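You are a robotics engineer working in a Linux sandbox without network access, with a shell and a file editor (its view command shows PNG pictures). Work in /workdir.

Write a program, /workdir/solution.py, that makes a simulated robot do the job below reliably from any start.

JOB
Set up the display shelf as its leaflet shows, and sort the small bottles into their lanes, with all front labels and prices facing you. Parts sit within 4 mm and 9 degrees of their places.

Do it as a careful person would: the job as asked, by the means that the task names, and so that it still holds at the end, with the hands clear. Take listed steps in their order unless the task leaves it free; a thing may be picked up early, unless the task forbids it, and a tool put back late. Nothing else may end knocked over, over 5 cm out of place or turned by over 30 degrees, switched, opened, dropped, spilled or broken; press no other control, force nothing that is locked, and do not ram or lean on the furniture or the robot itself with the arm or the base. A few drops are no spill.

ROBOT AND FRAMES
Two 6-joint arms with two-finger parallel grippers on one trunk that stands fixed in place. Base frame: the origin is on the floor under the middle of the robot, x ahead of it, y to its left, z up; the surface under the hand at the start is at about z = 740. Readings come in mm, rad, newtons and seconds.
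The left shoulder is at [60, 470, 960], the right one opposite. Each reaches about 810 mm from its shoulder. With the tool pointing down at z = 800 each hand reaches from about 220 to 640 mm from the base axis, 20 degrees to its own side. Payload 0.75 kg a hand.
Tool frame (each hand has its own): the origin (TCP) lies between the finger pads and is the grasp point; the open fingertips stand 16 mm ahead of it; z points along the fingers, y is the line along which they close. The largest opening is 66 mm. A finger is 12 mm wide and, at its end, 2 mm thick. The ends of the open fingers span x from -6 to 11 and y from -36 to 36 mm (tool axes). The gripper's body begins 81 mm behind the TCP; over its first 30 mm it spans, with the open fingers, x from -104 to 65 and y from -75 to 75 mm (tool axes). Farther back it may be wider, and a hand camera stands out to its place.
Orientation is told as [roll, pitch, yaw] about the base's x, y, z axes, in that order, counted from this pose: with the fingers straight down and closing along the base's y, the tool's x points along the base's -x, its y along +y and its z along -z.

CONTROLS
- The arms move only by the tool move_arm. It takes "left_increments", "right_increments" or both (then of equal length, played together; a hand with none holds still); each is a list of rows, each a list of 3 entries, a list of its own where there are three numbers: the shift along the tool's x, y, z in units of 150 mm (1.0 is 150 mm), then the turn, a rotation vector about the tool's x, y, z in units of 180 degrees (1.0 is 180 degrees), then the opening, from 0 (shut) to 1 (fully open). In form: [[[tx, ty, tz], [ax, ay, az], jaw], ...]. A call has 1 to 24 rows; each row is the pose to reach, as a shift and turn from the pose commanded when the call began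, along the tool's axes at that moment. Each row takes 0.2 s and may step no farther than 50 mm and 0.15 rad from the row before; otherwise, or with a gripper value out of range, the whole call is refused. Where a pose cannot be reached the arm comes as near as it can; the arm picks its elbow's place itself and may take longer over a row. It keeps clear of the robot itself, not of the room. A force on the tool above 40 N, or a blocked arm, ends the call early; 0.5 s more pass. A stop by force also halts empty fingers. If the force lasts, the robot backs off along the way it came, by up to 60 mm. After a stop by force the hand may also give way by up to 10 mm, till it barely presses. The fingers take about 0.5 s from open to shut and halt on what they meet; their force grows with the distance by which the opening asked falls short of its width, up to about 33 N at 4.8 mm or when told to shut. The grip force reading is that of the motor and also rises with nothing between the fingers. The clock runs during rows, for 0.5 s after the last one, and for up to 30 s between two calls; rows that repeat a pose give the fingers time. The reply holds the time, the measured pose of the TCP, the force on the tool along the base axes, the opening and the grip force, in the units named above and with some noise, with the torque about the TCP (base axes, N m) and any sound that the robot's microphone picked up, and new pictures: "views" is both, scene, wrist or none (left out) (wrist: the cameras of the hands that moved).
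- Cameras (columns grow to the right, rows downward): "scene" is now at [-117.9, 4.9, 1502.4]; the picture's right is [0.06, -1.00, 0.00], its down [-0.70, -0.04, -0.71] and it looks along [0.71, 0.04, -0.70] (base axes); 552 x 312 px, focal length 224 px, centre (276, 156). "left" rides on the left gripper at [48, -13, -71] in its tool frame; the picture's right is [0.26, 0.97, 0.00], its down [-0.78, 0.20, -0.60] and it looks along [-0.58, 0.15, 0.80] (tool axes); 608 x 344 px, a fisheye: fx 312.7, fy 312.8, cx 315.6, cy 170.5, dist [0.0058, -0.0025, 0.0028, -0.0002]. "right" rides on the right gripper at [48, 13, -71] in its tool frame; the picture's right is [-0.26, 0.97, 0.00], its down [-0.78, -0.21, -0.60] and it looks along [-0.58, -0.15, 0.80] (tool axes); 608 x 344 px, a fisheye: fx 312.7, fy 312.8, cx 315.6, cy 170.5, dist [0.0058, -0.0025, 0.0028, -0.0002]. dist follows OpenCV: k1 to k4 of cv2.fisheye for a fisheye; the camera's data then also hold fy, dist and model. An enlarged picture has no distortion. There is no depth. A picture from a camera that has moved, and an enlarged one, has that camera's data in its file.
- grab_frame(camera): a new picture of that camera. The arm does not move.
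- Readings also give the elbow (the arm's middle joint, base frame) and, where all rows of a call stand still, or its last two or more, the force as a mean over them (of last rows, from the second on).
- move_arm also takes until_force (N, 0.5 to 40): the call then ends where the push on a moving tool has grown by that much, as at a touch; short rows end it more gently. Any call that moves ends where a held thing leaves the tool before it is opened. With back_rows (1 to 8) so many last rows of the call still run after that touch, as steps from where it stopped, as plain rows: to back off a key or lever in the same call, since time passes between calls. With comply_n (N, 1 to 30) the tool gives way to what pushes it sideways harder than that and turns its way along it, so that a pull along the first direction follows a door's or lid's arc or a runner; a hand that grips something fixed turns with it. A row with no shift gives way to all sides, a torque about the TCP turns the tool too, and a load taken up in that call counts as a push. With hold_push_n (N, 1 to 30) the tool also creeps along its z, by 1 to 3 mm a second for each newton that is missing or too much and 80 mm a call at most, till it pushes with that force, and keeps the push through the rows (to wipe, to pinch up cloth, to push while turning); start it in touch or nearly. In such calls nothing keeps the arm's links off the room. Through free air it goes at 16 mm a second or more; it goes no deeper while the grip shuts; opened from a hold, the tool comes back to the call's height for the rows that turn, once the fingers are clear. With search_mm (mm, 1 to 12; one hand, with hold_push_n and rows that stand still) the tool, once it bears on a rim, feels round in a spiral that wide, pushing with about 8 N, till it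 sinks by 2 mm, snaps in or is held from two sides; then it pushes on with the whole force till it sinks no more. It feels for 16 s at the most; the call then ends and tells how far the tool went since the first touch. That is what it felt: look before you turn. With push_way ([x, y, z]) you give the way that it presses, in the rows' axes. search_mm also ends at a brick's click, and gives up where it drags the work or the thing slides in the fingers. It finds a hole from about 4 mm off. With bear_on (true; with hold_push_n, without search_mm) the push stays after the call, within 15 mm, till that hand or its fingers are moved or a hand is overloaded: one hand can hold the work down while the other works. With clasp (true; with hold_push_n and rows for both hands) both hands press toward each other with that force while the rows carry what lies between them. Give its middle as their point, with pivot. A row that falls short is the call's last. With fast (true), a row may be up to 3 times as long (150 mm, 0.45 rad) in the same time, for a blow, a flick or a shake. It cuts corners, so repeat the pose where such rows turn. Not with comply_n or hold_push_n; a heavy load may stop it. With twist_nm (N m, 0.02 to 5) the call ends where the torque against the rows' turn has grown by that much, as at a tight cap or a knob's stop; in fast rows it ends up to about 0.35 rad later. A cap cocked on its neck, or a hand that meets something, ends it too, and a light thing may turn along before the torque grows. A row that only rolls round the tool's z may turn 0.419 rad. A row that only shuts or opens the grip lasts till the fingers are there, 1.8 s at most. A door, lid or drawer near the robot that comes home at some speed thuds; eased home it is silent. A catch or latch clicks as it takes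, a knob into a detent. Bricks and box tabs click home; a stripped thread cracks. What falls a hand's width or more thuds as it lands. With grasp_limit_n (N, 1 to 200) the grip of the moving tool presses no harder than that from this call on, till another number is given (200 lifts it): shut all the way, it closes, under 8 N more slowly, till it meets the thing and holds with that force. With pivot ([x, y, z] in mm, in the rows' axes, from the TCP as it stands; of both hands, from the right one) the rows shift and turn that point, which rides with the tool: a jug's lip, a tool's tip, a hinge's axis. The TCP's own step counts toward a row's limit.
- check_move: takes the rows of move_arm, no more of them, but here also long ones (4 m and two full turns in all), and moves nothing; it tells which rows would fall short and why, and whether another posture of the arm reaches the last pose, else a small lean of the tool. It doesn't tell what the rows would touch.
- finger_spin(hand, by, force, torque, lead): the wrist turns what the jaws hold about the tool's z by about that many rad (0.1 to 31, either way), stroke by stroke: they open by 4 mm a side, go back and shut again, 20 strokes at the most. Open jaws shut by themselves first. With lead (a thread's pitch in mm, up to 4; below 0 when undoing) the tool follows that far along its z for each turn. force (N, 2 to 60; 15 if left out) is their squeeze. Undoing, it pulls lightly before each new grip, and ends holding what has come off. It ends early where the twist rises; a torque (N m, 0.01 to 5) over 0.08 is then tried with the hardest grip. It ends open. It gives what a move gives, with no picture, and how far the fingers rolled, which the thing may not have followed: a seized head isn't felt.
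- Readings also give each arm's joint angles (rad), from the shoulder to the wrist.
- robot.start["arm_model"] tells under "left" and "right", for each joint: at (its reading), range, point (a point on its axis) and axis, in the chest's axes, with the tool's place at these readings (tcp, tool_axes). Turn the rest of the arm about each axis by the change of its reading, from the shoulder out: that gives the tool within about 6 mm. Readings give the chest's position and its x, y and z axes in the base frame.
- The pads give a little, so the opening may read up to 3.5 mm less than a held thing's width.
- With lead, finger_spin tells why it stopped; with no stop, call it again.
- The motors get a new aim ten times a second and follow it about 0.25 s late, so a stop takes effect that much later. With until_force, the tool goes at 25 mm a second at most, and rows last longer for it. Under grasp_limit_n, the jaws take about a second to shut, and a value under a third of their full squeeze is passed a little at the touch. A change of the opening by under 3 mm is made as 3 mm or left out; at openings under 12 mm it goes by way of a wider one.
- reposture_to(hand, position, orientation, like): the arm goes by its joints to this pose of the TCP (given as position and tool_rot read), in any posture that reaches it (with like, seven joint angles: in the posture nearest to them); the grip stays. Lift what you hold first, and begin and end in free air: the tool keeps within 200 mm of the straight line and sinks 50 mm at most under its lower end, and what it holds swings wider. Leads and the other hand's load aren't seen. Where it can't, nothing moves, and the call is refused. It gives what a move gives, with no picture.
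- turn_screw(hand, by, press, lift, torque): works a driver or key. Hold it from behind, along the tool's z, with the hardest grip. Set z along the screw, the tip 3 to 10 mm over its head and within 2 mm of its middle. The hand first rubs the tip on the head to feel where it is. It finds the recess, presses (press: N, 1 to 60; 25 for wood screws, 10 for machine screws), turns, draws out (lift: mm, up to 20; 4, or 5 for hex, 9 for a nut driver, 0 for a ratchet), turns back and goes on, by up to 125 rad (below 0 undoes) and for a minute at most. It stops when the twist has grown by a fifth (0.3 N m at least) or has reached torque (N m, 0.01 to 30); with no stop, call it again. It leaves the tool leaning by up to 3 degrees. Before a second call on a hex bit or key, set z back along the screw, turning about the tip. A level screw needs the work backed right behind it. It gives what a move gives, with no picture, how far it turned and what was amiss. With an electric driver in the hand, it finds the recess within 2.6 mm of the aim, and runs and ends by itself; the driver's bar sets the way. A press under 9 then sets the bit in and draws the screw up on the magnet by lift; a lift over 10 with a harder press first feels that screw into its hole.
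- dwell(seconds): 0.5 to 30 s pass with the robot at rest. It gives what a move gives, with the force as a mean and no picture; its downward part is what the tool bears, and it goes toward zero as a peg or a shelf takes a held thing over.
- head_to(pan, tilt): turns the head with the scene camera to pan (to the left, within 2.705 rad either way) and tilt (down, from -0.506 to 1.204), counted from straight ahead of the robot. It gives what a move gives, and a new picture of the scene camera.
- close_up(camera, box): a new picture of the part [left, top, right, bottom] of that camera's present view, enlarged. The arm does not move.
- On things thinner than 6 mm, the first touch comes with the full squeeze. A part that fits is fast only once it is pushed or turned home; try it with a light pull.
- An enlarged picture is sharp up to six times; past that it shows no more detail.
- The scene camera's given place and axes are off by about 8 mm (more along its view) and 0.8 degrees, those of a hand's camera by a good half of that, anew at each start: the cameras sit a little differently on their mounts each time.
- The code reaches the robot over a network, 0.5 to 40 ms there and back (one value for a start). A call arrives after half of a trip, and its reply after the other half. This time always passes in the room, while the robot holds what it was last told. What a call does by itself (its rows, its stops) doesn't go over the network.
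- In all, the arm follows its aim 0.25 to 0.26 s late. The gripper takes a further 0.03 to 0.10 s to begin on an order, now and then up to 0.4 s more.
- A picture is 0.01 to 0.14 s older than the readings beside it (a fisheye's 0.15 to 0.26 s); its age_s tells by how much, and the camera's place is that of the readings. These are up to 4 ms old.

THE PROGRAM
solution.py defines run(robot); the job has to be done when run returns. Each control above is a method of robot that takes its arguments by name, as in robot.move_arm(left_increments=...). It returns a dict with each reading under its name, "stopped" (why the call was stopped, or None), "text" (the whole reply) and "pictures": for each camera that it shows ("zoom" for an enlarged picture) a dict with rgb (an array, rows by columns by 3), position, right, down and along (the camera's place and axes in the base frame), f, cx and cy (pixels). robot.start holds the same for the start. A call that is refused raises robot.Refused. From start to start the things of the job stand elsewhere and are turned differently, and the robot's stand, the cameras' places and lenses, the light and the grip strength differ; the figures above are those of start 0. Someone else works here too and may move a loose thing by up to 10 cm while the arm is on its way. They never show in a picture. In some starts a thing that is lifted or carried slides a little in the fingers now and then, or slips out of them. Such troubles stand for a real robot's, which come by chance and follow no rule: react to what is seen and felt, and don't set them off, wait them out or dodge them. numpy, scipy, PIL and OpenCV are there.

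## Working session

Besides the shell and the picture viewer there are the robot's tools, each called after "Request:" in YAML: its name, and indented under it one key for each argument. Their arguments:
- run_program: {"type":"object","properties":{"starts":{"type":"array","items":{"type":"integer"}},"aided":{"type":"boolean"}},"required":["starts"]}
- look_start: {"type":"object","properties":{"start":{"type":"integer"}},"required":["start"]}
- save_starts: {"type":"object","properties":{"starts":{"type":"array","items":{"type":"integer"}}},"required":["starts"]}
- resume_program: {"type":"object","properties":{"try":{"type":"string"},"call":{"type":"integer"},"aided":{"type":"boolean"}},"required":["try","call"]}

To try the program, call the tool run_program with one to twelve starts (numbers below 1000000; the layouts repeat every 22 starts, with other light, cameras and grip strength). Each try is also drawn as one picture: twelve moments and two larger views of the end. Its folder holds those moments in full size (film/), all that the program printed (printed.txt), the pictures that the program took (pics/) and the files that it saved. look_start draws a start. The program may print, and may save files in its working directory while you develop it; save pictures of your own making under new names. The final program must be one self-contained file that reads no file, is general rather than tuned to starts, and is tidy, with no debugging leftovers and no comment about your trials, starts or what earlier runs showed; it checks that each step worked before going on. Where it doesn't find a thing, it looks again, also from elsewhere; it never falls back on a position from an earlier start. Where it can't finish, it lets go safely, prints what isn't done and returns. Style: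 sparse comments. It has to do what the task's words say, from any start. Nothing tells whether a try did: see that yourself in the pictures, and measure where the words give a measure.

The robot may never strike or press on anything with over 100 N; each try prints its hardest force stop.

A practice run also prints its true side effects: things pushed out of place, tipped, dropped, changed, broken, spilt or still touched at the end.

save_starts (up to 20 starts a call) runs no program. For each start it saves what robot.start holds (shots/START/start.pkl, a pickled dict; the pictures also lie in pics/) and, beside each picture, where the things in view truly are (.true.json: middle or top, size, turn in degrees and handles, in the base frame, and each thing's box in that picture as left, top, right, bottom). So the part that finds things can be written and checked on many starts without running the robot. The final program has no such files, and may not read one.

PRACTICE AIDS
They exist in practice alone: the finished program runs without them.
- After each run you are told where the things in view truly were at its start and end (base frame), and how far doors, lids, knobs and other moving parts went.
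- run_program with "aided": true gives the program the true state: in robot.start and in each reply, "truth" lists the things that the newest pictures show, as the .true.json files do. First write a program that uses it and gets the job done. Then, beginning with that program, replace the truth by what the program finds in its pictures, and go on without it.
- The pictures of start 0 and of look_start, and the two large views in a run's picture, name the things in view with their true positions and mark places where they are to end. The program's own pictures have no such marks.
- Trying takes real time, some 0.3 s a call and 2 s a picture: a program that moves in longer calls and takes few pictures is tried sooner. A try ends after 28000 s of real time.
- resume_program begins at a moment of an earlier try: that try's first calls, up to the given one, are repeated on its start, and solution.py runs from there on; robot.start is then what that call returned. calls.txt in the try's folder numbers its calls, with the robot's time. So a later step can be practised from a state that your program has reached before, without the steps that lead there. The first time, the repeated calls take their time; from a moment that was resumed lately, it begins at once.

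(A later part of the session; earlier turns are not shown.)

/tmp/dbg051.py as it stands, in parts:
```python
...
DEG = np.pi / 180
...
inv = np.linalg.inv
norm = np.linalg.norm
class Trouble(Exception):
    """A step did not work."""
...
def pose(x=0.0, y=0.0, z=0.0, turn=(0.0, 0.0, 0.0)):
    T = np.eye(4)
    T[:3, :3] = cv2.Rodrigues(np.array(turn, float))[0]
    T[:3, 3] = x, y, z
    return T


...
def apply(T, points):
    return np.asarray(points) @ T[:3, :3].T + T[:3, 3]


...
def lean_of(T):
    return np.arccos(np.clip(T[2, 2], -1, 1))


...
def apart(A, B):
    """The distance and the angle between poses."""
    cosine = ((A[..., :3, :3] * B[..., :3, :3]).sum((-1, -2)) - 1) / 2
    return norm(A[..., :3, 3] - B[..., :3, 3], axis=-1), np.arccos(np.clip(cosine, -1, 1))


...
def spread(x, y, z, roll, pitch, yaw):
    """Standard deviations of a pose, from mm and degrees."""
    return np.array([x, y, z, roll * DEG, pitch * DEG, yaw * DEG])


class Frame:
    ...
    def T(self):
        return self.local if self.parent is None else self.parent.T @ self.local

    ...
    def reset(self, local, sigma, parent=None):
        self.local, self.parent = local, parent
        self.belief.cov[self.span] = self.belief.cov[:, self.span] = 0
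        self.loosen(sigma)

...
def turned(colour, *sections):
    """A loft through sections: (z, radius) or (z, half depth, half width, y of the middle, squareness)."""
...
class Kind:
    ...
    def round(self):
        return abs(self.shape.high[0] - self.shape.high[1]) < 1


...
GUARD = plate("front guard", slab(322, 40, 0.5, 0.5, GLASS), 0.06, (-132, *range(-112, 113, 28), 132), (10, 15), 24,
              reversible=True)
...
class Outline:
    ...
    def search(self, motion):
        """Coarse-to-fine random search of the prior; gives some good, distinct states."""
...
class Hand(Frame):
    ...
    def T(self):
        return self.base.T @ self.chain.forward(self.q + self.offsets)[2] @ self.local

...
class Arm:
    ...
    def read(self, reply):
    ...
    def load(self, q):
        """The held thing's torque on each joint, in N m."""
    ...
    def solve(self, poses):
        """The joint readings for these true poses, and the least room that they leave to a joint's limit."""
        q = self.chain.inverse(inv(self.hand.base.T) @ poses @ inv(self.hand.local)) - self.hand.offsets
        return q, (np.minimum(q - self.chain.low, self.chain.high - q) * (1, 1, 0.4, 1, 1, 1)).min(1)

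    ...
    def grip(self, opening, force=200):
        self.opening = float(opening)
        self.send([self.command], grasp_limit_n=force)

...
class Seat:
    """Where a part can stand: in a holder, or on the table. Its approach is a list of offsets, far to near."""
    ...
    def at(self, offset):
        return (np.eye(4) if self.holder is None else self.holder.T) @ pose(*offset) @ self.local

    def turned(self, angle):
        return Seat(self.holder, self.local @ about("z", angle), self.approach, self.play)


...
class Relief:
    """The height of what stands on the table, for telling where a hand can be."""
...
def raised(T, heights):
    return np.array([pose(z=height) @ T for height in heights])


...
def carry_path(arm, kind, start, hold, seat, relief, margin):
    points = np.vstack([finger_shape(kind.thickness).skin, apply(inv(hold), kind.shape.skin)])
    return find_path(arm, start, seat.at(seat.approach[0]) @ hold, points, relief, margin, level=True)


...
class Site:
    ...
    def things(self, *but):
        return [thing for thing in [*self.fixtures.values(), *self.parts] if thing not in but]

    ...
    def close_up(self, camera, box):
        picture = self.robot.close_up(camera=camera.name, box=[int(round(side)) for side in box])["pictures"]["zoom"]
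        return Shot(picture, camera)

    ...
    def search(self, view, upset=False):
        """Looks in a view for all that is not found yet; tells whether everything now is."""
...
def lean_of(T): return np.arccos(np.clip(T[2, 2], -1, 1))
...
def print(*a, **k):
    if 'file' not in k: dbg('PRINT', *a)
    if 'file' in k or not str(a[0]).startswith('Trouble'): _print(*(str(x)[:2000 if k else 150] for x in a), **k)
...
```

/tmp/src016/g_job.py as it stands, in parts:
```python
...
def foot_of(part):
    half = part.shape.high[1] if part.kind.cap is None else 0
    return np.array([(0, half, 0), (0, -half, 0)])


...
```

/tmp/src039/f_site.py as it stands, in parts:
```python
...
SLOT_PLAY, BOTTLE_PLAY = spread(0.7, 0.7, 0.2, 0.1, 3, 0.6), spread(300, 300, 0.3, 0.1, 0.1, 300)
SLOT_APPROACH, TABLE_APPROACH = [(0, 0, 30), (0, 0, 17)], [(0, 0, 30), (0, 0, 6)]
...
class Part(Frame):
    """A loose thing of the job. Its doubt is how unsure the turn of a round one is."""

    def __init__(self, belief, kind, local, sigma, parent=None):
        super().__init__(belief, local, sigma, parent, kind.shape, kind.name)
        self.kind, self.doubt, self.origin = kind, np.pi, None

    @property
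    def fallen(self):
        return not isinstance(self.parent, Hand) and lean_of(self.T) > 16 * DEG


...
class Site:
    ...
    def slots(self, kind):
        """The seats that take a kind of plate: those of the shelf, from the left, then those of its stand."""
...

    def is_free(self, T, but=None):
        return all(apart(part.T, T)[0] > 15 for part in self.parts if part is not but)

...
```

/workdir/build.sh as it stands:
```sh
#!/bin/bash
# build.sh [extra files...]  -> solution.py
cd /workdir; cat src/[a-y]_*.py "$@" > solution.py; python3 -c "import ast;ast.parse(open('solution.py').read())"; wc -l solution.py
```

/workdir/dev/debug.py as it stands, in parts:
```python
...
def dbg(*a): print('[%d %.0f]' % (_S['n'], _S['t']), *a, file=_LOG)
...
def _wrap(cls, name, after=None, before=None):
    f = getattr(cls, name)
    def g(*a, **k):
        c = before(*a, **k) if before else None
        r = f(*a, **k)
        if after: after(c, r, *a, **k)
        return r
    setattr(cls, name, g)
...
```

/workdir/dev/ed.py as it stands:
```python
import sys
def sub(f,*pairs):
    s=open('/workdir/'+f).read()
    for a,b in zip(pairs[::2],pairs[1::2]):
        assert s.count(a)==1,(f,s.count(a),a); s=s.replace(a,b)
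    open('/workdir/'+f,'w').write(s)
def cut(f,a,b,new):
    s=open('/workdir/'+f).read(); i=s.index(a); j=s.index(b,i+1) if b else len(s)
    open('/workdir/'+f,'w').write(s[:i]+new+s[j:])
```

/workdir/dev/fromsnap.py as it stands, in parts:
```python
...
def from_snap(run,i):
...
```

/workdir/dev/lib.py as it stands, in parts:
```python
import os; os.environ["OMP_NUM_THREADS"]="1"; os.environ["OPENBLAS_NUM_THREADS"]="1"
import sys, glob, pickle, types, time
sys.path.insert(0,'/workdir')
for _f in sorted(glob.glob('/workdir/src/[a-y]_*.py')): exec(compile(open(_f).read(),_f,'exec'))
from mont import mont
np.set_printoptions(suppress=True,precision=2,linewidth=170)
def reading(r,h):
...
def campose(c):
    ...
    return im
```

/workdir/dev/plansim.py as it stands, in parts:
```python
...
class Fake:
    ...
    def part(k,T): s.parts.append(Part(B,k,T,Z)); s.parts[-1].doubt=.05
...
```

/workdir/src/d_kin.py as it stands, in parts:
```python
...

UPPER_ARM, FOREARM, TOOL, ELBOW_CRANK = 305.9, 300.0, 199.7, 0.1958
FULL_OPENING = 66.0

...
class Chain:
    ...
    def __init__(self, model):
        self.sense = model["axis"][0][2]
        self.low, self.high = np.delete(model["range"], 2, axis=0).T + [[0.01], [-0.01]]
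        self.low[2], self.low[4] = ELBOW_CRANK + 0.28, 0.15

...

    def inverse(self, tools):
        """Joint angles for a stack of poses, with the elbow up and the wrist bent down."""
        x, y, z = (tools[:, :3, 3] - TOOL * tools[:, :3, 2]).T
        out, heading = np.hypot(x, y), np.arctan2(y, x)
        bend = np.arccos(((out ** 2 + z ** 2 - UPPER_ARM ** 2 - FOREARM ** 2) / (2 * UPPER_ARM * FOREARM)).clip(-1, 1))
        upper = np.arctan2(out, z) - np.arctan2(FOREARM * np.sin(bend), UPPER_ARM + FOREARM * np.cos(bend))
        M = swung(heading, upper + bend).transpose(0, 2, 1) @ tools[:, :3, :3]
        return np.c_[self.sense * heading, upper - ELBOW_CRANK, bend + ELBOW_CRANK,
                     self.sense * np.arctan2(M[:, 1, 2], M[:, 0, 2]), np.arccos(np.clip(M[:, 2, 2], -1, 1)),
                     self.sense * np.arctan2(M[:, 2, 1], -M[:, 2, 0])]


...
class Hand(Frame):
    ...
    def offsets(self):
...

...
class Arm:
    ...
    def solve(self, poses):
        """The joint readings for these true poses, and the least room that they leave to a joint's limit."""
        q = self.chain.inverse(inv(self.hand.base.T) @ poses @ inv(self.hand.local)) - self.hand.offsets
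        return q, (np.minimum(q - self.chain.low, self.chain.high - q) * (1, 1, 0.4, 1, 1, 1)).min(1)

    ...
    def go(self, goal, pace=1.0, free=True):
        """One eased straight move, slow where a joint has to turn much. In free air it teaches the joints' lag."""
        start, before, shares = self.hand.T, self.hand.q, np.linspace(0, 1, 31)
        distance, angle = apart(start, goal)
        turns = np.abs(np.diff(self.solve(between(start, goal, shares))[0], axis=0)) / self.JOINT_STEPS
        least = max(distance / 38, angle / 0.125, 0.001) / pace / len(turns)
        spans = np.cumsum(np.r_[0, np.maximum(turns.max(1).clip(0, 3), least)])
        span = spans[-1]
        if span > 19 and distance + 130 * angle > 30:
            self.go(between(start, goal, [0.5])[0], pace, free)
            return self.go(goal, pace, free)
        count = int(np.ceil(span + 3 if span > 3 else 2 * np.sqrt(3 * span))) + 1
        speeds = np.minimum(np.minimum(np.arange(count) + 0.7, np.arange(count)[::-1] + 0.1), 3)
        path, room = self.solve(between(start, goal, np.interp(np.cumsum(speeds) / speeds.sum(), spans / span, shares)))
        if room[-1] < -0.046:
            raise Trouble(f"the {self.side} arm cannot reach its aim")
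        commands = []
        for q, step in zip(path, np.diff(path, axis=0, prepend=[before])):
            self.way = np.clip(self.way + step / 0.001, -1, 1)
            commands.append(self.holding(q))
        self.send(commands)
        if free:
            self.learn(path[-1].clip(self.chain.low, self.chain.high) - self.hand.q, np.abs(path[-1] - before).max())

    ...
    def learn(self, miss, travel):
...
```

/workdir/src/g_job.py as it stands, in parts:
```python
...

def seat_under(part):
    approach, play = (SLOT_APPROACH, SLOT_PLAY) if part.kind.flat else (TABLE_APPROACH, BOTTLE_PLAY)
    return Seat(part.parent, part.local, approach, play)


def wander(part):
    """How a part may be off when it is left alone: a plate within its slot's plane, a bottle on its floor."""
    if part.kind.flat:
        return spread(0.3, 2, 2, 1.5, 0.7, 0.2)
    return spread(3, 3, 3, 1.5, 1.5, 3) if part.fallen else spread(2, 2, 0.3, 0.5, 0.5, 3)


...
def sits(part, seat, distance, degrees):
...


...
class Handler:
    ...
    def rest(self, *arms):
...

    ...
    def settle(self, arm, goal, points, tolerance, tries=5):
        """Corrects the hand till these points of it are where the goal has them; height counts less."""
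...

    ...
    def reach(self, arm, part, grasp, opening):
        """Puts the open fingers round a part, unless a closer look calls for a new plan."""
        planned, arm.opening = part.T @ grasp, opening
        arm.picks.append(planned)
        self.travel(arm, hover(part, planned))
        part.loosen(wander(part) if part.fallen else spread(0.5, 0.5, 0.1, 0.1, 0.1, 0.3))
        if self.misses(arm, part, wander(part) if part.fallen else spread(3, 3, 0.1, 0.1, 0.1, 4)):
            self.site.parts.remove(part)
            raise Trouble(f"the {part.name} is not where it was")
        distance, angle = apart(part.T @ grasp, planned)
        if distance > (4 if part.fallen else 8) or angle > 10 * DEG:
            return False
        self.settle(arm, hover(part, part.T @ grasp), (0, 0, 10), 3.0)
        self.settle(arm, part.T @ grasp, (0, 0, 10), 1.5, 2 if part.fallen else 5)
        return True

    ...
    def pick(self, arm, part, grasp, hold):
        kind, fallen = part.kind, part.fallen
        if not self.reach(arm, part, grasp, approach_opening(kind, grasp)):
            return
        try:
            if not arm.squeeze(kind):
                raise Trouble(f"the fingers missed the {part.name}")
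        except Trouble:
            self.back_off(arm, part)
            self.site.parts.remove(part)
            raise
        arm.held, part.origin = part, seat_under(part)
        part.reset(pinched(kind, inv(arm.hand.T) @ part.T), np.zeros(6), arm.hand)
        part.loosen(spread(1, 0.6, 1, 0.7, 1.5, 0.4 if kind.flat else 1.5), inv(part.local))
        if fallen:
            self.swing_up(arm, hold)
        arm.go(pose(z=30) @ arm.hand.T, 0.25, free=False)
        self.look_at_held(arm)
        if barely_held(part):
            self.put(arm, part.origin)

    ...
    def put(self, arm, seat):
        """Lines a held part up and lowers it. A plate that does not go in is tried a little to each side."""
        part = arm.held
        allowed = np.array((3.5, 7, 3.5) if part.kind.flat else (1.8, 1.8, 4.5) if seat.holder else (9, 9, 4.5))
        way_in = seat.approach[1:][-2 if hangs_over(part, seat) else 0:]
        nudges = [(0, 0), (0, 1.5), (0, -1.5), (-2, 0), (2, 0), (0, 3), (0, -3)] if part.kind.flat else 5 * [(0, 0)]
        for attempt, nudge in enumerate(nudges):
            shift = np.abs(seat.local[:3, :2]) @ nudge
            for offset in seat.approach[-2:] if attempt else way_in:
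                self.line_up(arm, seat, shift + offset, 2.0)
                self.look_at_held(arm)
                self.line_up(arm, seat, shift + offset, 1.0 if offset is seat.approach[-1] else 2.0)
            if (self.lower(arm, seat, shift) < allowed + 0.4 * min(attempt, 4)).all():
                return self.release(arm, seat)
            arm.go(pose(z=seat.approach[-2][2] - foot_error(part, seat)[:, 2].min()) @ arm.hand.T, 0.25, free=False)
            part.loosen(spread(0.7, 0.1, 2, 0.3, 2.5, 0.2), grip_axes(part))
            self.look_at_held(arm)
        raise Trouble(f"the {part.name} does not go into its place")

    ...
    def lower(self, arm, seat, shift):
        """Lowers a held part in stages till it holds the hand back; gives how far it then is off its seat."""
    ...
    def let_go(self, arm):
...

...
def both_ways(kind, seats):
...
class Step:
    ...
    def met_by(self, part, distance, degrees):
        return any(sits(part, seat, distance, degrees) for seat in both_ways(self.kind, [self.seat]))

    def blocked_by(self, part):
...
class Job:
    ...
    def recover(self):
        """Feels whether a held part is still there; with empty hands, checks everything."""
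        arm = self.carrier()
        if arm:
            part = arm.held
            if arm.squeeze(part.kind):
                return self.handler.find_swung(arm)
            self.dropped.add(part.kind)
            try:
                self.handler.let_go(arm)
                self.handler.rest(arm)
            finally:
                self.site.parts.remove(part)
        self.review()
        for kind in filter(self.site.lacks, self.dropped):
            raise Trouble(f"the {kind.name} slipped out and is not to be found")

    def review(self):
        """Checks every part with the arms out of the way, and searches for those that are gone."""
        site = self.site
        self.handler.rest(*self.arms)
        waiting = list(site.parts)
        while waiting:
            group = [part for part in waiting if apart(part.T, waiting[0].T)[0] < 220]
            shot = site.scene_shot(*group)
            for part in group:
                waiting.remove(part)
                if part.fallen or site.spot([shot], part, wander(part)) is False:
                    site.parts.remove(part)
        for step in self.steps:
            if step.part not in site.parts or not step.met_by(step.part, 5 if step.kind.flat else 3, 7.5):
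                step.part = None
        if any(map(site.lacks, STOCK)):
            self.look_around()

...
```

View /workdir/m.png

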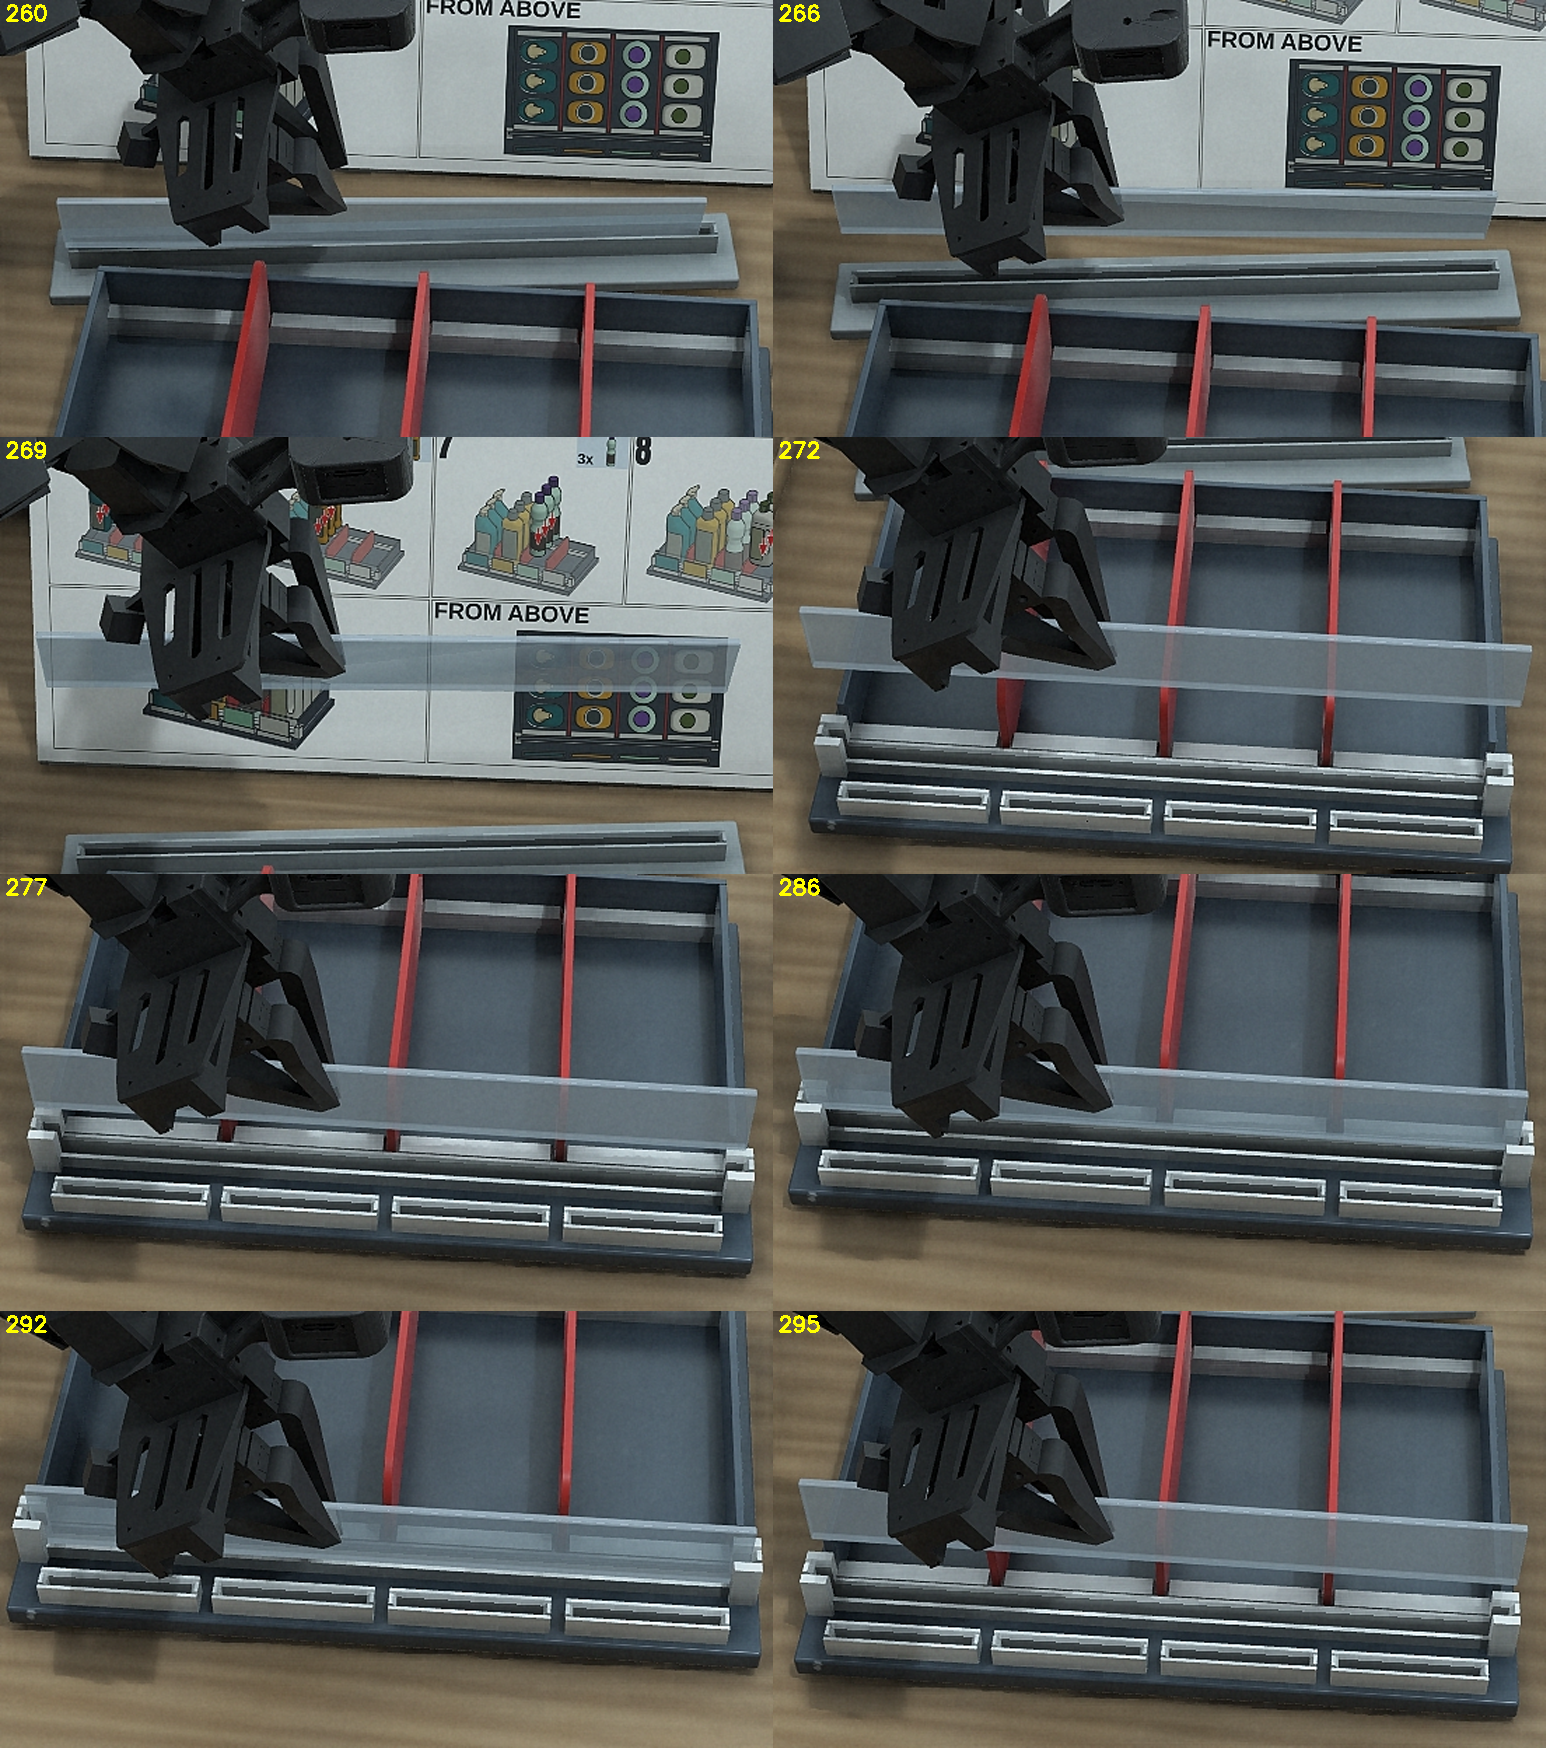

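```bash
cd /workdir && cat dev/fromsnap.py | head -50; cat > solution.py <<'EOF'
import numpy as np
def run(robot):
    r=robot.dwell(seconds=0.5); print({k:r[k] for k in r if k in("left_position","left_force")})
    g=robot.grab_frame(camera="scene")
    print([t for t in g["truth"] if "guard" in t["name"]])
    robot.close_up(camera="scene",box=[225,150,317,202])
    robot.close_up(camera="scene",box=[280,150,372,202])
    robot.close_up(camera="left",box=[150,50,450,300])
EOF
cd dev; python3 - <<'EOF'
import sys,pickle; sys.path.insert(0,'..')
import numpy as np
from scipy.spatial.transform import Rotation as R
np.set_printoptions(suppress=True,precision=1,linewidth=200)
import glob,os
for i in sorted(int(os.path.basename(f)[:-4]) for f in glob.glob('../runs/051_start312/snap/*.pkl')):
    if not 280<i<345: continue
    s=pickle.load(open(f'../runs/051_start312/snap/{i}.pkl','rb'))
    if s['name']!='left': continue
    th=dict(s['things']); T=np.linalg.inv(th['shelf'])@th['front guard']
    print(i,[(T@[0,y,0,1])[:3]-(0,y,16.6) for y in (161,-161)],R.from_matrix(T[:3,:3]).as_rotvec(degrees=True))
EOF
```

```text
from plansim import *
def from_snap(run,i):
    st=pickle.load(open('/workdir/shots/0/start.pkl','rb')); job=Job(Fake(st)); s=job.site; B=s.belief; Z=np.zeros(6)
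    d=pickle.load(open(f'/workdir/runs/{run}/snap/{i}.pkl','rb')); fr=[]
    for n,T in d['things']:
        if n in KINDS: s.parts.append(Part(B,KINDS[n],T,Z)); fr.append(s.parts[-1])
        else: s.fixtures[n]=Frame(B,T,Z,None,shape_of(n),n); fr.append(s.fixtures[n])
    for a,(side,T,w,_,held) in zip(s.arms,d['arms']):
        a.hand.q=d['q'][side][0]; a.hand.shape=finger_shape(w); a.width=w
        for _ in range(3): a.hand.pin(None,T,spread(.1,.1,.1,.02,.02,.02))
        if held is not None: p=a.held=fr[held]; p.origin=seat_under(p); p.reset(inv(a.hand.T)@p.T,Z,a.hand)
    s.order=[0,1,2,3]; s.bare=np.array(list(itertools.product(range(230,351,20),range(-300,301,20),[TABLE_Z])))
    job.steps=job.leaflet_steps()
    for st in job.steps: st.part=next((p for p in s.parts if p.kind is st.kind and st.met_by(p,4,8)),None)
    return job
281 [array([-0.5,  1.2, 30.1]), array([ 1. ,  1.2, 28.7])] [ 0.3 -0.2  0.3]
287 [array([ 0.2,  1. , 18.1]), array([ 0.1,  1. , 17.2])] [ 0.2 -0.2 -0. ]
293 [array([ 2.5, -1.1,  0.8]), array([-0.8, -1.1,  4.5])] [-0.7 -0.4 -0.6]
296 [array([ 3.7, -1.5, 44.6]), array([-0.8, -1.5, 46.3])] [-0.3 -1.1 -0.8]
300 [array([-2.2,  2. , 41.9]), array([-1.9,  2. , 40.5])] [0.3 0.3 0.1]
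303 [array([-1. ,  1.9, 28.6]), array([-0.2,  1.9, 28. ])] [0.1 0.3 0.1]
309 [array([ 0.5,  1. , 17.5]), array([-0. ,  1. , 18.1])] [-0.1 -0.2 -0.1]
314 [array([ 1.3, -1. ,  3.1]), array([ 0.9, -1. ,  3.7])] [-0.1 -1.3 -0.1]
317 [array([ 2.2, -1.1, 43.5]), array([ 1.1, -1.1, 45.5])] [-0.4 -1.4 -0.2]
320 [array([-0.6, -1. , 41.7]), array([-0.8, -1. , 40.9])] [ 0.1 -0.4 -0. ]
325 [array([-0.6, -1.1, 28.1]), array([-1.8, -1.1, 28.1])] [-0.   0.3 -0.2]
331 [array([-0.1,  0.3, 16.6]), array([ 0.4,  0.3, 16.2])] [0.1 0.1 0.1]
339 [array([  3. , -23.7, 101.9]), array([  -1.3,   70.4, -125.5])] [44.9 -0.7 -1.1]
342 [array([-1.6, -0.2, 43.7]), array([-3. , -0.2, 42.6])] [ 0.2 -0.1 -0.2]
```

Request:
resume_program:
  try: "051_start312"
  call: 291
  aided: true

```text
start 312: the program ran to its end; ended at 368 s after 5 calls; force stops 0; side effects: shelf deck is still touched; picture: runs/053_start312/film.png
truly, at the start (base frame, mm): lane divider middle [359.0, 380.0, 775.0], turned -93.0 degrees; lane divider middle [393.0, 378.0, 775.0], turned -93.0 degrees; lane divider middle [427.0, 377.0, 775.0], turned -93.0 degrees; front guard middle [642.0, 86.0, 768.0], turned -84.0 degrees; toilet cleaner ticket middle [386.0, -266.0, 771.0], turned -75.0 degrees; bathroom cleaner ticket middle [315.0, -185.0, 771.0], turned -75.0 degrees; bleach ticket middle [340.0, -278.0, 771.0], turned -75.0 degrees; floor cleaner ticket middle [361.0, -173.0, 771.0], turned -75.0 degrees; small bleach bottle middle [537.0, 521.0, 837.0], turned 49.0 degrees; small toilet cleaner bottle middle [535.0, 434.0, 829.0], turned -83.0 degrees; small floor cleaner bottle middle [534.0, 345.0, 829.0], turned 81.0 degrees; small bathroom cleaner bottle middle [615.0, 520.0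, 829.0], turned -105.0 degrees; small toilet cleaner bottle middle [614.0, 430.0, 829.0], turned 104.0 degrees; small bleach bottle middle [612.0, 344.0, 837.0], turned -161.0 degrees; small bathroom cleaner bottle middle [540.0, -192.0, 829.0], turned 98.0 degrees; small floor cleaner bottle middle [543.0, -279.0, 829.0], turned -98.0 degrees
truly, at the end (base frame, mm): lane divider middle [496.0, -13.0, 784.0], turned 0.0 degrees; lane divider middle [496.0, 145.0, 784.0], turned 180.0 degrees; lane divider middle [495.0, 65.0, 784.0], turned 180.0 degrees; front guard middle [614.0, 103.0, 751.0], turned -84.0 degrees; toilet cleaner ticket middle [386.0, -266.0, 771.0], turned -75.0 degrees; bathroom cleaner ticket middle [315.0, -185.0, 771.0], turned -75.0 degrees; bleach ticket middle [340.0, -278.0, 771.0], turned -75.0 degrees; floor cleaner ticket middle [361.0, -173.0, 771.0], turned -75.0 degrees; small bleach bottle middle [537.0, 521.0, 837.0], turned 49.0 degrees; small toilet cleaner bottle middle [535.0, 434.0, 829.0], turned -83.0 degrees; small floor cleaner bottle middle [534.0, 345.0, 829.0], turned 81.0 degrees; small bathroom cleaner bottle middle [615.0, 520.0, 829.0], turned -105.0 degrees; small toilet cleaner bottle middle [614.0, 430.0, 829.0], turned 104.0 degrees; small bleach bottle middle [612.0, 344.0, 837.0], turned -161.0 degrees; small bathroom cleaner bottle middle [540.0, -192.0, 829.0], turned 98.0 degrees; small floor cleaner bottle middle [543.0, -279.0, 829.0], turned -98.0 degrees
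{'left_position': [408.5, 86.3, 785.7], 'left_force': [-6.8, 8.1, 28.7]}
[{'name': 'front guard', 'centre': [614.0, 103.0, 751.0], 'size': [322.0, 4.0, 40.0], 'yaw': -84.0, 'tilt': 118, 'foot_top_z': [740.0, 762.0]}]
```

```bash
cd /workdir && ./build.sh >/dev/null; cd dev; sed -n 1,70p plansim.py; python3 - <<'EOF'
from fromsnap import *
np.set_printoptions(suppress=True,precision=3,linewidth=200)
job=from_snap('051_start312',210); arm=job.arms[0]; part=arm.held
print('q',arm.hand.q, arm.hand.T[:3,3])
seat=job.steps[3].seat
for m in (18,12,8):
    path=carry_path(arm,part.kind,arm.hand.T,inv(part.local),seat,Relief(job.site.things(part)),m)
    print(m,[ (p[:3,3].round(), arm.solve(p[None])[1].round(3)) for p in path or []])
print(arm.solve(raised(arm.hand.T,range(-30,120,15)))[0][:,2])
EOF
```

```text
from snap import *
import lib
class Fake:
    def __init__(s,start): s.start=start
    def head_to(s,**k): return dict(pictures={})
def frame2(a,b):
    d=unit((a-b)[:2]); return pose(*b[:2],0)@about('z',np.arctan2(-d[0],d[1]))
_d=pickle.load(open('/workdir/runs/014_start5/snap/581.pkl','rb'))
_R=[(n,T) for n,T in _d['things'] if n in [b.name for b in BOTTLES] and T[1,3]<0]
_a=min(_R,key=lambda e:norm(e[1][:2,3]-(527,-119)))[1];_b=min(_R,key=lambda e:norm(e[1][:2,3]-(530,-207)))[1]
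_R=[(n,inv(frame2(_a[:3,3],_b[:3,3]))@T) for n,T in _R]
import json
def build(n,off=(0,0)):
    st=pickle.load(open(f'/workdir/shots/{n}/start.pkl','rb')); job=Job(Fake(st)); s=job.site; B=s.belief
    tr=json.load(open(glob.glob(f'/workdir/shots/{n}/pics/*scene*.true.json')[0])); tr=tr if isinstance(tr,list) else tr['things']
    P=[pose(*np.add(t['centre'][:2],off),TABLE_Z)@about('z',(t['yaw']+90)*DEG) for t in tr]; c=np.array([T[:3,3] for T in P]); Z=np.zeros(6)
    def fix(name,T,shape): s.fixtures[name]=Frame(B,T,Z,None,shape,name)
    def part(k,T): s.parts.append(Part(B,k,T,Z)); s.parts[-1].doubt=.05
    def at(p,T): T=T.copy();T[:3,3]=p;return T
    for name,T in (('divider stand',P[1]),('guard stand',P[3]),('ticket stand',at(c[4:8].mean(0),P[4]))): fix(name,T,stand_shape(*STANDS[name]))
    for k,T in zip(STOCK[:8],P): part(k,pose(z=STAND_FLOOR)@T)
    for t,T in zip(tr[8:14],P[8:14]): part([b for b in BOTTLES if b.name in t['name']][0],pose(z=4)@T)
    F=frame2(c[14],c[15])
    for nm,T in _R: part(KINDS[nm],F@T)
    L=at(c[8:14].mean(0),frame2(c[8],c[10])); R=at(np.r_[np.mean([p.T[:2,3] for p in s.parts[-6:]],0),TABLE_Z],F)
    fix('tray 1',L,TRAY);fix('tray 2',R,TRAY)
    x=408+45*(n in (0,12,15,18))+off[0]; y=(L[1,3]+R[1,3])/2-15
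    fix('shelf',pose(x,y,TABLE_Z),SHELF); fix('leaflet',pose(x+290,c[3,1],TABLE_Z),LEAFLET)
    s.order=[0,1,2,3]; s.bare=np.array(list(itertools.product(range(230,351,20),range(-300,301,20),[TABLE_Z])))
    job.steps=job.leaflet_steps(); return job
def length(path): return sum(apart(a,b)[0]+130*apart(a,b)[1] for a,b in zip(path,path[1:]))
def sim(n,upto=20,first=0,off=(0,0)):
    job=build(n,off); s=job.site; out=[]; t=time.process_time(); here={a:a.rest for a in s.arms}; tot=0
    for i,step in enumerate(job.steps[:upto]):
        w=''
        for k in range(4*(i>=first)):
            parts=[p for p in job.loose() if p.kind is step.kind]
            hop=job.choose(step,parts)
            if not hop: w+='!!'; break
            a,p=hop.arm,hop.part
            for o in s.arms:
                if o is not a: here[o]=o.rest
            fs=finger_shape(approach_opening(p.kind,hop.grasp)).skin
            for m in (18,10,5,0):
                path=m and find_path(a,here[a],hover(p,p.T@hop.grasp),fs,Relief(s.things()),m)
                if path: break
            w+=a.side[0]+{18:'',10:"'",5:'"',0:'?'}[m]+'%d'%round(np.degrees(np.arccos(-hop.grasp[2,2]))/10)
            if p.kind is GUARD or p.kind.cap is None and abs(hop.grasp[2,1])>.01: w+='(%d,%d)'%(hop.grasp[1,3],np.degrees(np.arcsin(abs(hop.grasp[2,1]))))
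            p.local=hop.seat.T; here[a]=hover(p,p.T@inv(pinched(p.kind,inv(hop.grasp)))); tot+=1
            if step.met_by(p,3,6): step.part=p; break
        if not step.part: step.part=[p for p in job.loose() if p.kind is step.kind][0]; step.part.local=step.seat.T
        out.append(w)
    print(n,'y%d'%s.fixtures['shelf'].T[1,3],' '.join(out),'| %d %.0fs'%(tot,time.process_time()-t),flush=True)
if __name__=='__main__':
    for n in sys.argv[1:]: sim(int(n))
q [ 0.351  1.144  0.538  0.31   1.303 -1.163] [622.545 205.745 809.685]
18 [(array([623., 206., 825.]), array([0.016])), (array([594., 219., 900.]), array([0.128])), (array([400., 183., 866.]), array([0.502]))]
12 [(array([623., 206., 840.]), array([0.002])), (array([400., 183., 926.]), array([0.469]))]
8 [(array([623., 206., 810.]), array([0.025])), (array([593., 206., 860.]), array([0.147])), (array([400., 183., 866.]), array([0.502]))]
[0.56  0.553 0.538 0.515 0.481 0.433 0.358 0.197 0.197 0.197]
```

```bash
cd /workdir && for r in runs/0[1-5]*; do f=$r/log.txt; [ -f $f ] && awk -v r=$(basename $r) '{t=$2+0} /PICK/{p=$4" "$5; n=0} / grip /{tg=t; z0=""} / go /{n++; g=$0} /TEXT.*held thing l/{match($0,/row [0-9]+/); row=substr($0,RSTART,RLENGTH); sub(/.* go /,"",g); print r, p, "since grip", t-tg, row, "| last go", substr(g,1,40)}' $f; done | tr -s ' '
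```

```text
018_start145 right bathroom since grip 3 row 7 | last go right [ 508. -190. 910.] err [ 0.5 0.2
018_start145 left bleach since grip 21 row 8 | last go left [ 456. 18. 1093.] err [-1.4 -0.8 
019_start168 left toilet since grip 3 row 8 | last go left [301. 9. 884.] err [-0.2 -0.7 2.
019_start174 left bleach since grip 2 row 8 | last go left [510. 510. 922.] err [-0. 0.9 -0.
022_start165 right bathroom since grip 2 row 8 | last go right [ 596. -330. 908.] err [ 0.8 -0.6
022_start165 left bathroom since grip 2 row 8 | last go left [295. -1. 905.] err [-0.7 0.2 -0.
022_start177 right bathroom since grip 3 row 8 | last go right [ 608. -384. 909.] err [-0.9 -0.1
022_start177 right bathroom since grip 3 row 7 | last go right [ 607. -384. 909.] err [ 0.5 -1.4
022_start177 left bathroom since grip 6 row 7 | last go left [288. 1. 935.] err [ 0.4 -0.5 -4.
022_start181 right floor since grip 3 row 8 | last go right [ 521. -226. 912.] err [-0. 0.1
022_start181 right floor since grip 5 row 4 | last go right [487. -11. 954.] err [-0.1 -0.4 -0
023_start220 right floor since grip 3 row 8 | last go right [286. -1. 909.] err [-0.6 0.4 -1
023_start223 left toilet since grip 5 row 6 | last go left [302. 10. 913.] err [-1.3 -0.6 -5.
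024_start3 left toilet since grip 6 row 9 | last go left [273. 157. 795.] err [ 2.1 -3. 2.
025_start14 left bathroom since grip 2 row 4 | last go left [266. 20. 913.] err [ 0.6 -0.8 0.
027_start2 left bathroom since grip 2 row 8 | last go left [294. 216. 904.] err [-0.2 0.4 -0.
028_start1 FALLEN left since grip 2 row 1 | last go left [289. -5. 943.] err [-0.7 2.1 -1.
028_start5 FALLEN left since grip 10 row 4 | last go left [525. 253. 968.] err [-0.7 -0.7 1.
029_start8 FALLEN left since grip 11 row 8 | last go left [275. -38. 881.] err [ 0.3 -1.3 1.
029_start8 right floor since grip 5 row 7 | last go right [244. -27. 938.] err [-0.2 0.5 -1
030_start243 right floor since grip 2 row 8 | last go right [483. -46. 925.] err [-0.3 0.9 -1
030_start243 right floor since grip 2 row 8 | last go right [477. -46. 921.] err [-0.2 -0.5 -0
035_start261 left toilet since grip 3 row 8 | last go left [298. 7. 888.] err [-0.3 0.9 -0.
037_start265 right bathroom since grip 2 row 7 | last go right [ 622. -362. 909.] err [ 0.8 -0.4
051_start308 left toilet since grip 3 row 7 | last go left [304. 11. 884.] err [ 0.7 -0.1 -1.
051_start308 right floor since grip 2 row 7 | last go right [ 646. -273. 913.] err [-0.2 -0.1
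051_start312 left front since grip 5 row 4 | last go left [624. 205. 815.] err [-0.9 0.3 -5.
051_start320 right toilet since grip 3 row 7 | last go right [ 565. -370. 890.] err [-0.3 1.1
051_start320 right bleach since grip 5 row 4 | last go right [ 652. -183. 955.] err [-0.6 -0.1
```

```bash
cd /workdir && python3 - <<'EOF'
import re,glob,numpy as np,collections
E=[]
for f in sorted(glob.glob('runs/03[2-9]*/log.txt')+glob.glob('runs/051*/log.txt')):
    L=open(f).read().split('\n')
    for i,l in enumerate(L):
        m=re.search(r'go (\w+) \[(.*?)\] err \[(.*?)\] \[(.*?)\] w (\S+) (F?)',l)
        if m and not m[6]:
            e=np.array(m[3].split(),float); nxt=[x for x in L[i+1:i+7] if ' go ' not in x][:1]
            E.append((np.linalg.norm(e),e[2],f[5:18],l.split()[0],m[2],m[3],m[5],'grip' in ''.join(nxt)))
n=np.array([e[0] for e in E]); print(len(n),np.percentile(n,[50,90,99,99.9]))
for e in E:
    if e[0]>13 or (e[-1] and e[1]>7): print(*[re.sub(' +',' ',str(x)) for x in e[2:]])
EOF
```

```text
7182 [ 1.6643317   4.29511345  7.95693353 18.95846427]
035_start260/ [693  573. -138. 957.  0.5 -0.1 -13.2 52.2 False
051_start312/ [215 624. 206. 861. -11.5 4.9 -26.4 16.1 False
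051_start312/ [235 623. 204. 786. 15.3 2.4 32.3 20.0 True
051_start312/ [236 623. 204. 786. 14.1 2. 32.4 19.8 True
051_start312/ [237 623. 204. 786. 13.7 1.9 32.4 19.6 True
051_start312/ [238 623. 204. 786. 11.7 1.2 32.6 19.8 True
051_start312/ [239 623. 204. 786.  8.7 0.2 32.6 20.2 True
051_start312/ [242 633. 204. 843. -12.3 -6.7 -21.6 15.0 False
051_start312/ [243 621. 197. 881.  -6.7 -3. -16.7 15.0 False
051_start320/ [948 663. 338. 969.  -4.3 1. -18.6 49.9 False
```

```bash
cd /workdir && python3 - <<'EOF'
import sys; sys.path.insert(0,'dev')
from ed import *
sub('src/d_kin.py','''    def inverse(self, tools):
        """Joint angles for a stack of poses, with the elbow up and the wrist bent down."""
''','''    def inverse(self, tools, least_bend=0.0):
        """Joint angles for a stack of poses, with the elbow up and the wrist bent down.

        Where the elbow would bend less than it may, the other joints make up for its stopping there.
        """
''','''        bend = np.arccos(((out ** 2 + z ** 2 - UPPER_ARM ** 2 - FOREARM ** 2) / (2 * UPPER_ARM * FOREARM)).clip(-1, 1))
''','''        need = np.arccos(((out ** 2 + z ** 2 - UPPER_ARM ** 2 - FOREARM ** 2) / (2 * UPPER_ARM * FOREARM)).clip(-1, 1))
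        bend = np.maximum(need, least_bend)
''','upper - ELBOW_CRANK, bend + ELBOW_CRANK,','upper - ELBOW_CRANK, need + ELBOW_CRANK,',
'''        q = self.chain.inverse(inv(self.hand.base.T) @ poses @ inv(self.hand.local)) - self.hand.offsets
''','''        tools, offsets = inv(self.hand.base.T) @ poses @ inv(self.hand.local), self.hand.offsets
        q = self.chain.inverse(tools, LEAST_BEND + offsets[2]) - offsets
''','''UPPER_ARM, FOREARM, TOOL, ELBOW_CRANK = 305.9, 300.0, 199.7, 0.1958
''','''UPPER_ARM, FOREARM, TOOL, ELBOW_CRANK, LEAST_BEND = 305.9, 300.0, 199.7, 0.1958, 0.28
''','ELBOW_CRANK + 0.28, 0.15','ELBOW_CRANK + LEAST_BEND, 0.15',
'''        if free:
            self.learn(''','''        if free and (self.hand.T - goal)[2, 3] > 15:
            raise Trouble(f"the {self.side} hand has landed on something")
        if free:
            self.learn(''')
sub('src/f_site.py','''    """A loose thing of the job. Its doubt is how unsure the turn of a round one is."""
''','''    """A loose thing of the job. Its doubt is how unsure the turn of a round one is.

    A plate counts as crooked from its slipping out till it is gripped again.
    """
''','self.kind, self.doubt, self.origin = kind, np.pi, None','self.kind, self.doubt, self.origin, self.crooked = kind, np.pi, None, False',
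'return not isinstance(self.parent, Hand) and lean_of(self.T) > 16 * DEG','return not (self.kind.flat or isinstance(self.parent, Hand)) and lean_of(self.T) > 16 * DEG',
'''    def is_free(self, T, but=None):
''','''    def seat_under(self, part):
        if not part.kind.flat:
            return Seat(part.parent, part.local, TABLE_APPROACH, BOTTLE_PLAY)
        seats = [seat.turned(angle) for seat in self.slots(part.kind) for angle in (0, np.pi)]
        return min(seats, key=lambda seat: np.dot((1, 20), apart(seat.T, part.T)))

    def is_free(self, T, but=None):
''')
sub('src/g_job.py','''def seat_under(part):
    approach, play = (SLOT_APPROACH, SLOT_PLAY) if part.kind.flat else (TABLE_APPROACH, BOTTLE_PLAY)
    return Seat(part.parent, part.local, approach, play)


''','','''        return spread(0.3, 2, 2, 1.5, 0.7, 0.2)
''','''        return spread(2, 6, 4, 2, 12, 0.8) if part.crooked else spread(0.3, 2, 2, 1.5, 0.7, 0.2)
''','''wander(part) if part.fallen else spread(3, 3, 0.1, 0.1, 0.1, 4)):''','''wander(part) if part.fallen or part.crooked else spread(3, 3, 0.1, 0.1, 0.1, 4)):''',
'arm.held, part.origin = part, seat_under(part)','arm.held, part.origin, part.crooked = part, self.site.seat_under(part), False',
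'''            if (self.lower(arm, seat, shift) < allowed + 0.4 * min(attempt, 4)).all():
''','''            slack = min(attempt, 4) * np.array((0.4, 0.4, 0.7 if part.kind.flat else 0.4))
            if (self.lower(arm, seat, shift) < allowed + slack).all():
''','''            try:
                self.handler.let_go(arm)
                self.handler.rest(arm)
            finally:
                self.site.parts.remove(part)
''','''            try:
                self.handler.let_go(arm)
                self.handler.rest(arm)
            finally:
                self.lose(part)
''','''    def review(self):
''','''    def lose(self, part):
        """A bottle that has slipped out is searched for anew; a plate is first looked for on the slot under it."""
        if not part.kind.flat:
            return self.site.parts.remove(part)
        seat, part.crooked = self.site.seat_under(part), True
        part.reset(seat.local @ pose(z=4), wander(part), seat.holder)

    def review(self):
''')
EOF
sed -i 's/seat_under(p)/s.seat_under(p)/' dev/fromsnap.py; grep -n "seat_under" dev/*.py | head; ./build.sh; awk 'length>120' src/*.py; cat dev/topple.py | head -60; cat dev/regrip.py | head -40
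```

```text
dev/deadend.py:15:                p.reset(T0,np.zeros(6)); p.origin=seat_under(p); a.held=p
dev/exp_pivot.py:26:        home = seat_under(part)
dev/fromsnap.py:11:        if held is not None: p=a.held=fr[held]; p.origin=s.seat_under(p); p.reset(inv(a.hand.T)@p.T,Z,a.hand)
2197 solution.py

_steps = Job.leaflet_steps; _T = dict(n=0, rng=None)
def _few(job):
    _T['rng'] = np.random.default_rng(int(abs(job.site.camera.T[0, 3]) * 1000))
    return [s for s in _steps(job) if (PLATES if s.kind.flat else 'back' in s.place)]
Job.leaflet_steps = _few
_wrap(Job, 'do', None, lambda job, step: _T.update(n=0))
def _tip(c, r, h, arm, part, grasp, hold):
    rng = _T['rng']
    if arm.held is None or hold is not None or part.kind.flat or _T['n'] >= 1: return
    if rng.random() < RELAY and part.origin.T[2, 3] > TABLE_Z + 2:
        job = _T['job']; job.set_aside(); return
    for a in rng.permutation((18, -18)):
        goal = pose(z=-12) @ part.T @ pose(z=60) @ about("y", a * DEG) @ pose(z=-60) @ inv(part.local)
        if arm.solve(goal[None])[1][0] > 0:
            _T['n'] += 1; dbg('PRINT Tr TIP', part.name, part.T[:3, 3].round())
            arm.go(goal, 0.4, free=False); arm.grip(66); arm.go(pose(z=45) @ arm.hand.T, 0.6, free=False); arm.robot.dwell(seconds=1.5)
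            raise Trouble('tipped')
_wrap(Handler, 'pick', _tip); _wrap(Job, 'run', None, lambda job: _T.update(job=job))
def _cap(job, step):
    if _S['n'] > 700 and not PLATES: raise RuntimeError('cap')
_wrap(Job, 'bring', None, _cap)
_loose = Job.loose
Job.loose = lambda job: [p for p in _loose(job) if PLATES or not p.kind.flat]
PLATES, RELAY = False, 1.0

_G = dict(first=True, bad=set())
_review = Job.review
def _forced(job):
    _review(job)
    if _G['first'] and not job.pending():
        _G['first'] = False
        rng = np.random.default_rng(_S['n'])
        for lane in range(4):
            s = job.steps[8 + 3 * lane + int(rng.integers(2)) * (lane != 2)]
            dbg('FORCED', s.kind.name, s.place)
            _G['bad'].add(s.part); s.part = None
Job.review = _forced
_met = Step.met_by
Step.met_by = lambda s, part, d, deg: _met(s, part, d, deg) and (d > 20 or part not in _G['bad'])
_wrap(Handler, 'release', None, lambda h, arm, seat: _G['bad'].discard(arm.held))
```

```bash
cd /workdir && python3 - <<'EOF'
import sys; sys.path.insert(0,'dev')
from ed import *
sub('src/g_job.py','''        return any(sits(part, seat, distance, degrees) for seat in both_ways(self.kind, [self.seat]))
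''','''        seats = both_ways(self.kind, [self.seat])
        return not part.crooked and any(sits(part, seat, distance, degrees) for seat in seats)
''')
EOF
sed -i 's/origin=seat_under(p)/origin=job.site.seat_under(p)/' dev/deadend.py
cat > dev/dropplate.py <<'EOF'

_steps = Job.leaflet_steps; _T = dict(n=0, rng=None)
def _few(job):
    _T['rng'] = np.random.default_rng(int(abs(job.site.camera.T[0, 3]) * 1000))
    return [s for s in _steps(job) if s.kind in KINDS_DROPPED]
Job.leaflet_steps = _few
_wrap(Job, 'do', None, lambda job, step: _T.update(n=0))
def _drop(c, r, h, arm, part, grasp, hold):
    rng = _T['rng']
    if arm.held is None or _T['n'] >= DROPS: return
    _T['n'] += 1
    off = rng.normal(0, 0.7), rng.choice((-1, 1)) * rng.uniform(2, 9), rng.uniform(22, 30)
    dbg('PRINT Tr DROP', part.name, np.round(off, 1))
    h.settle(arm, part.origin.at(off) @ inv(part.local), apply(part.local, foot_of(part)), 1.5, 3)
    arm.grip(12); arm.robot.dwell(seconds=1.0)
    raise Trouble('dropped')
_wrap(Handler, 'pick', _drop)
KINDS_DROPPED, DROPS = [GUARD], 4
EOF
./build.sh dev/debug.py dev/dropplate.py
```

```text
2296 solution.py
```

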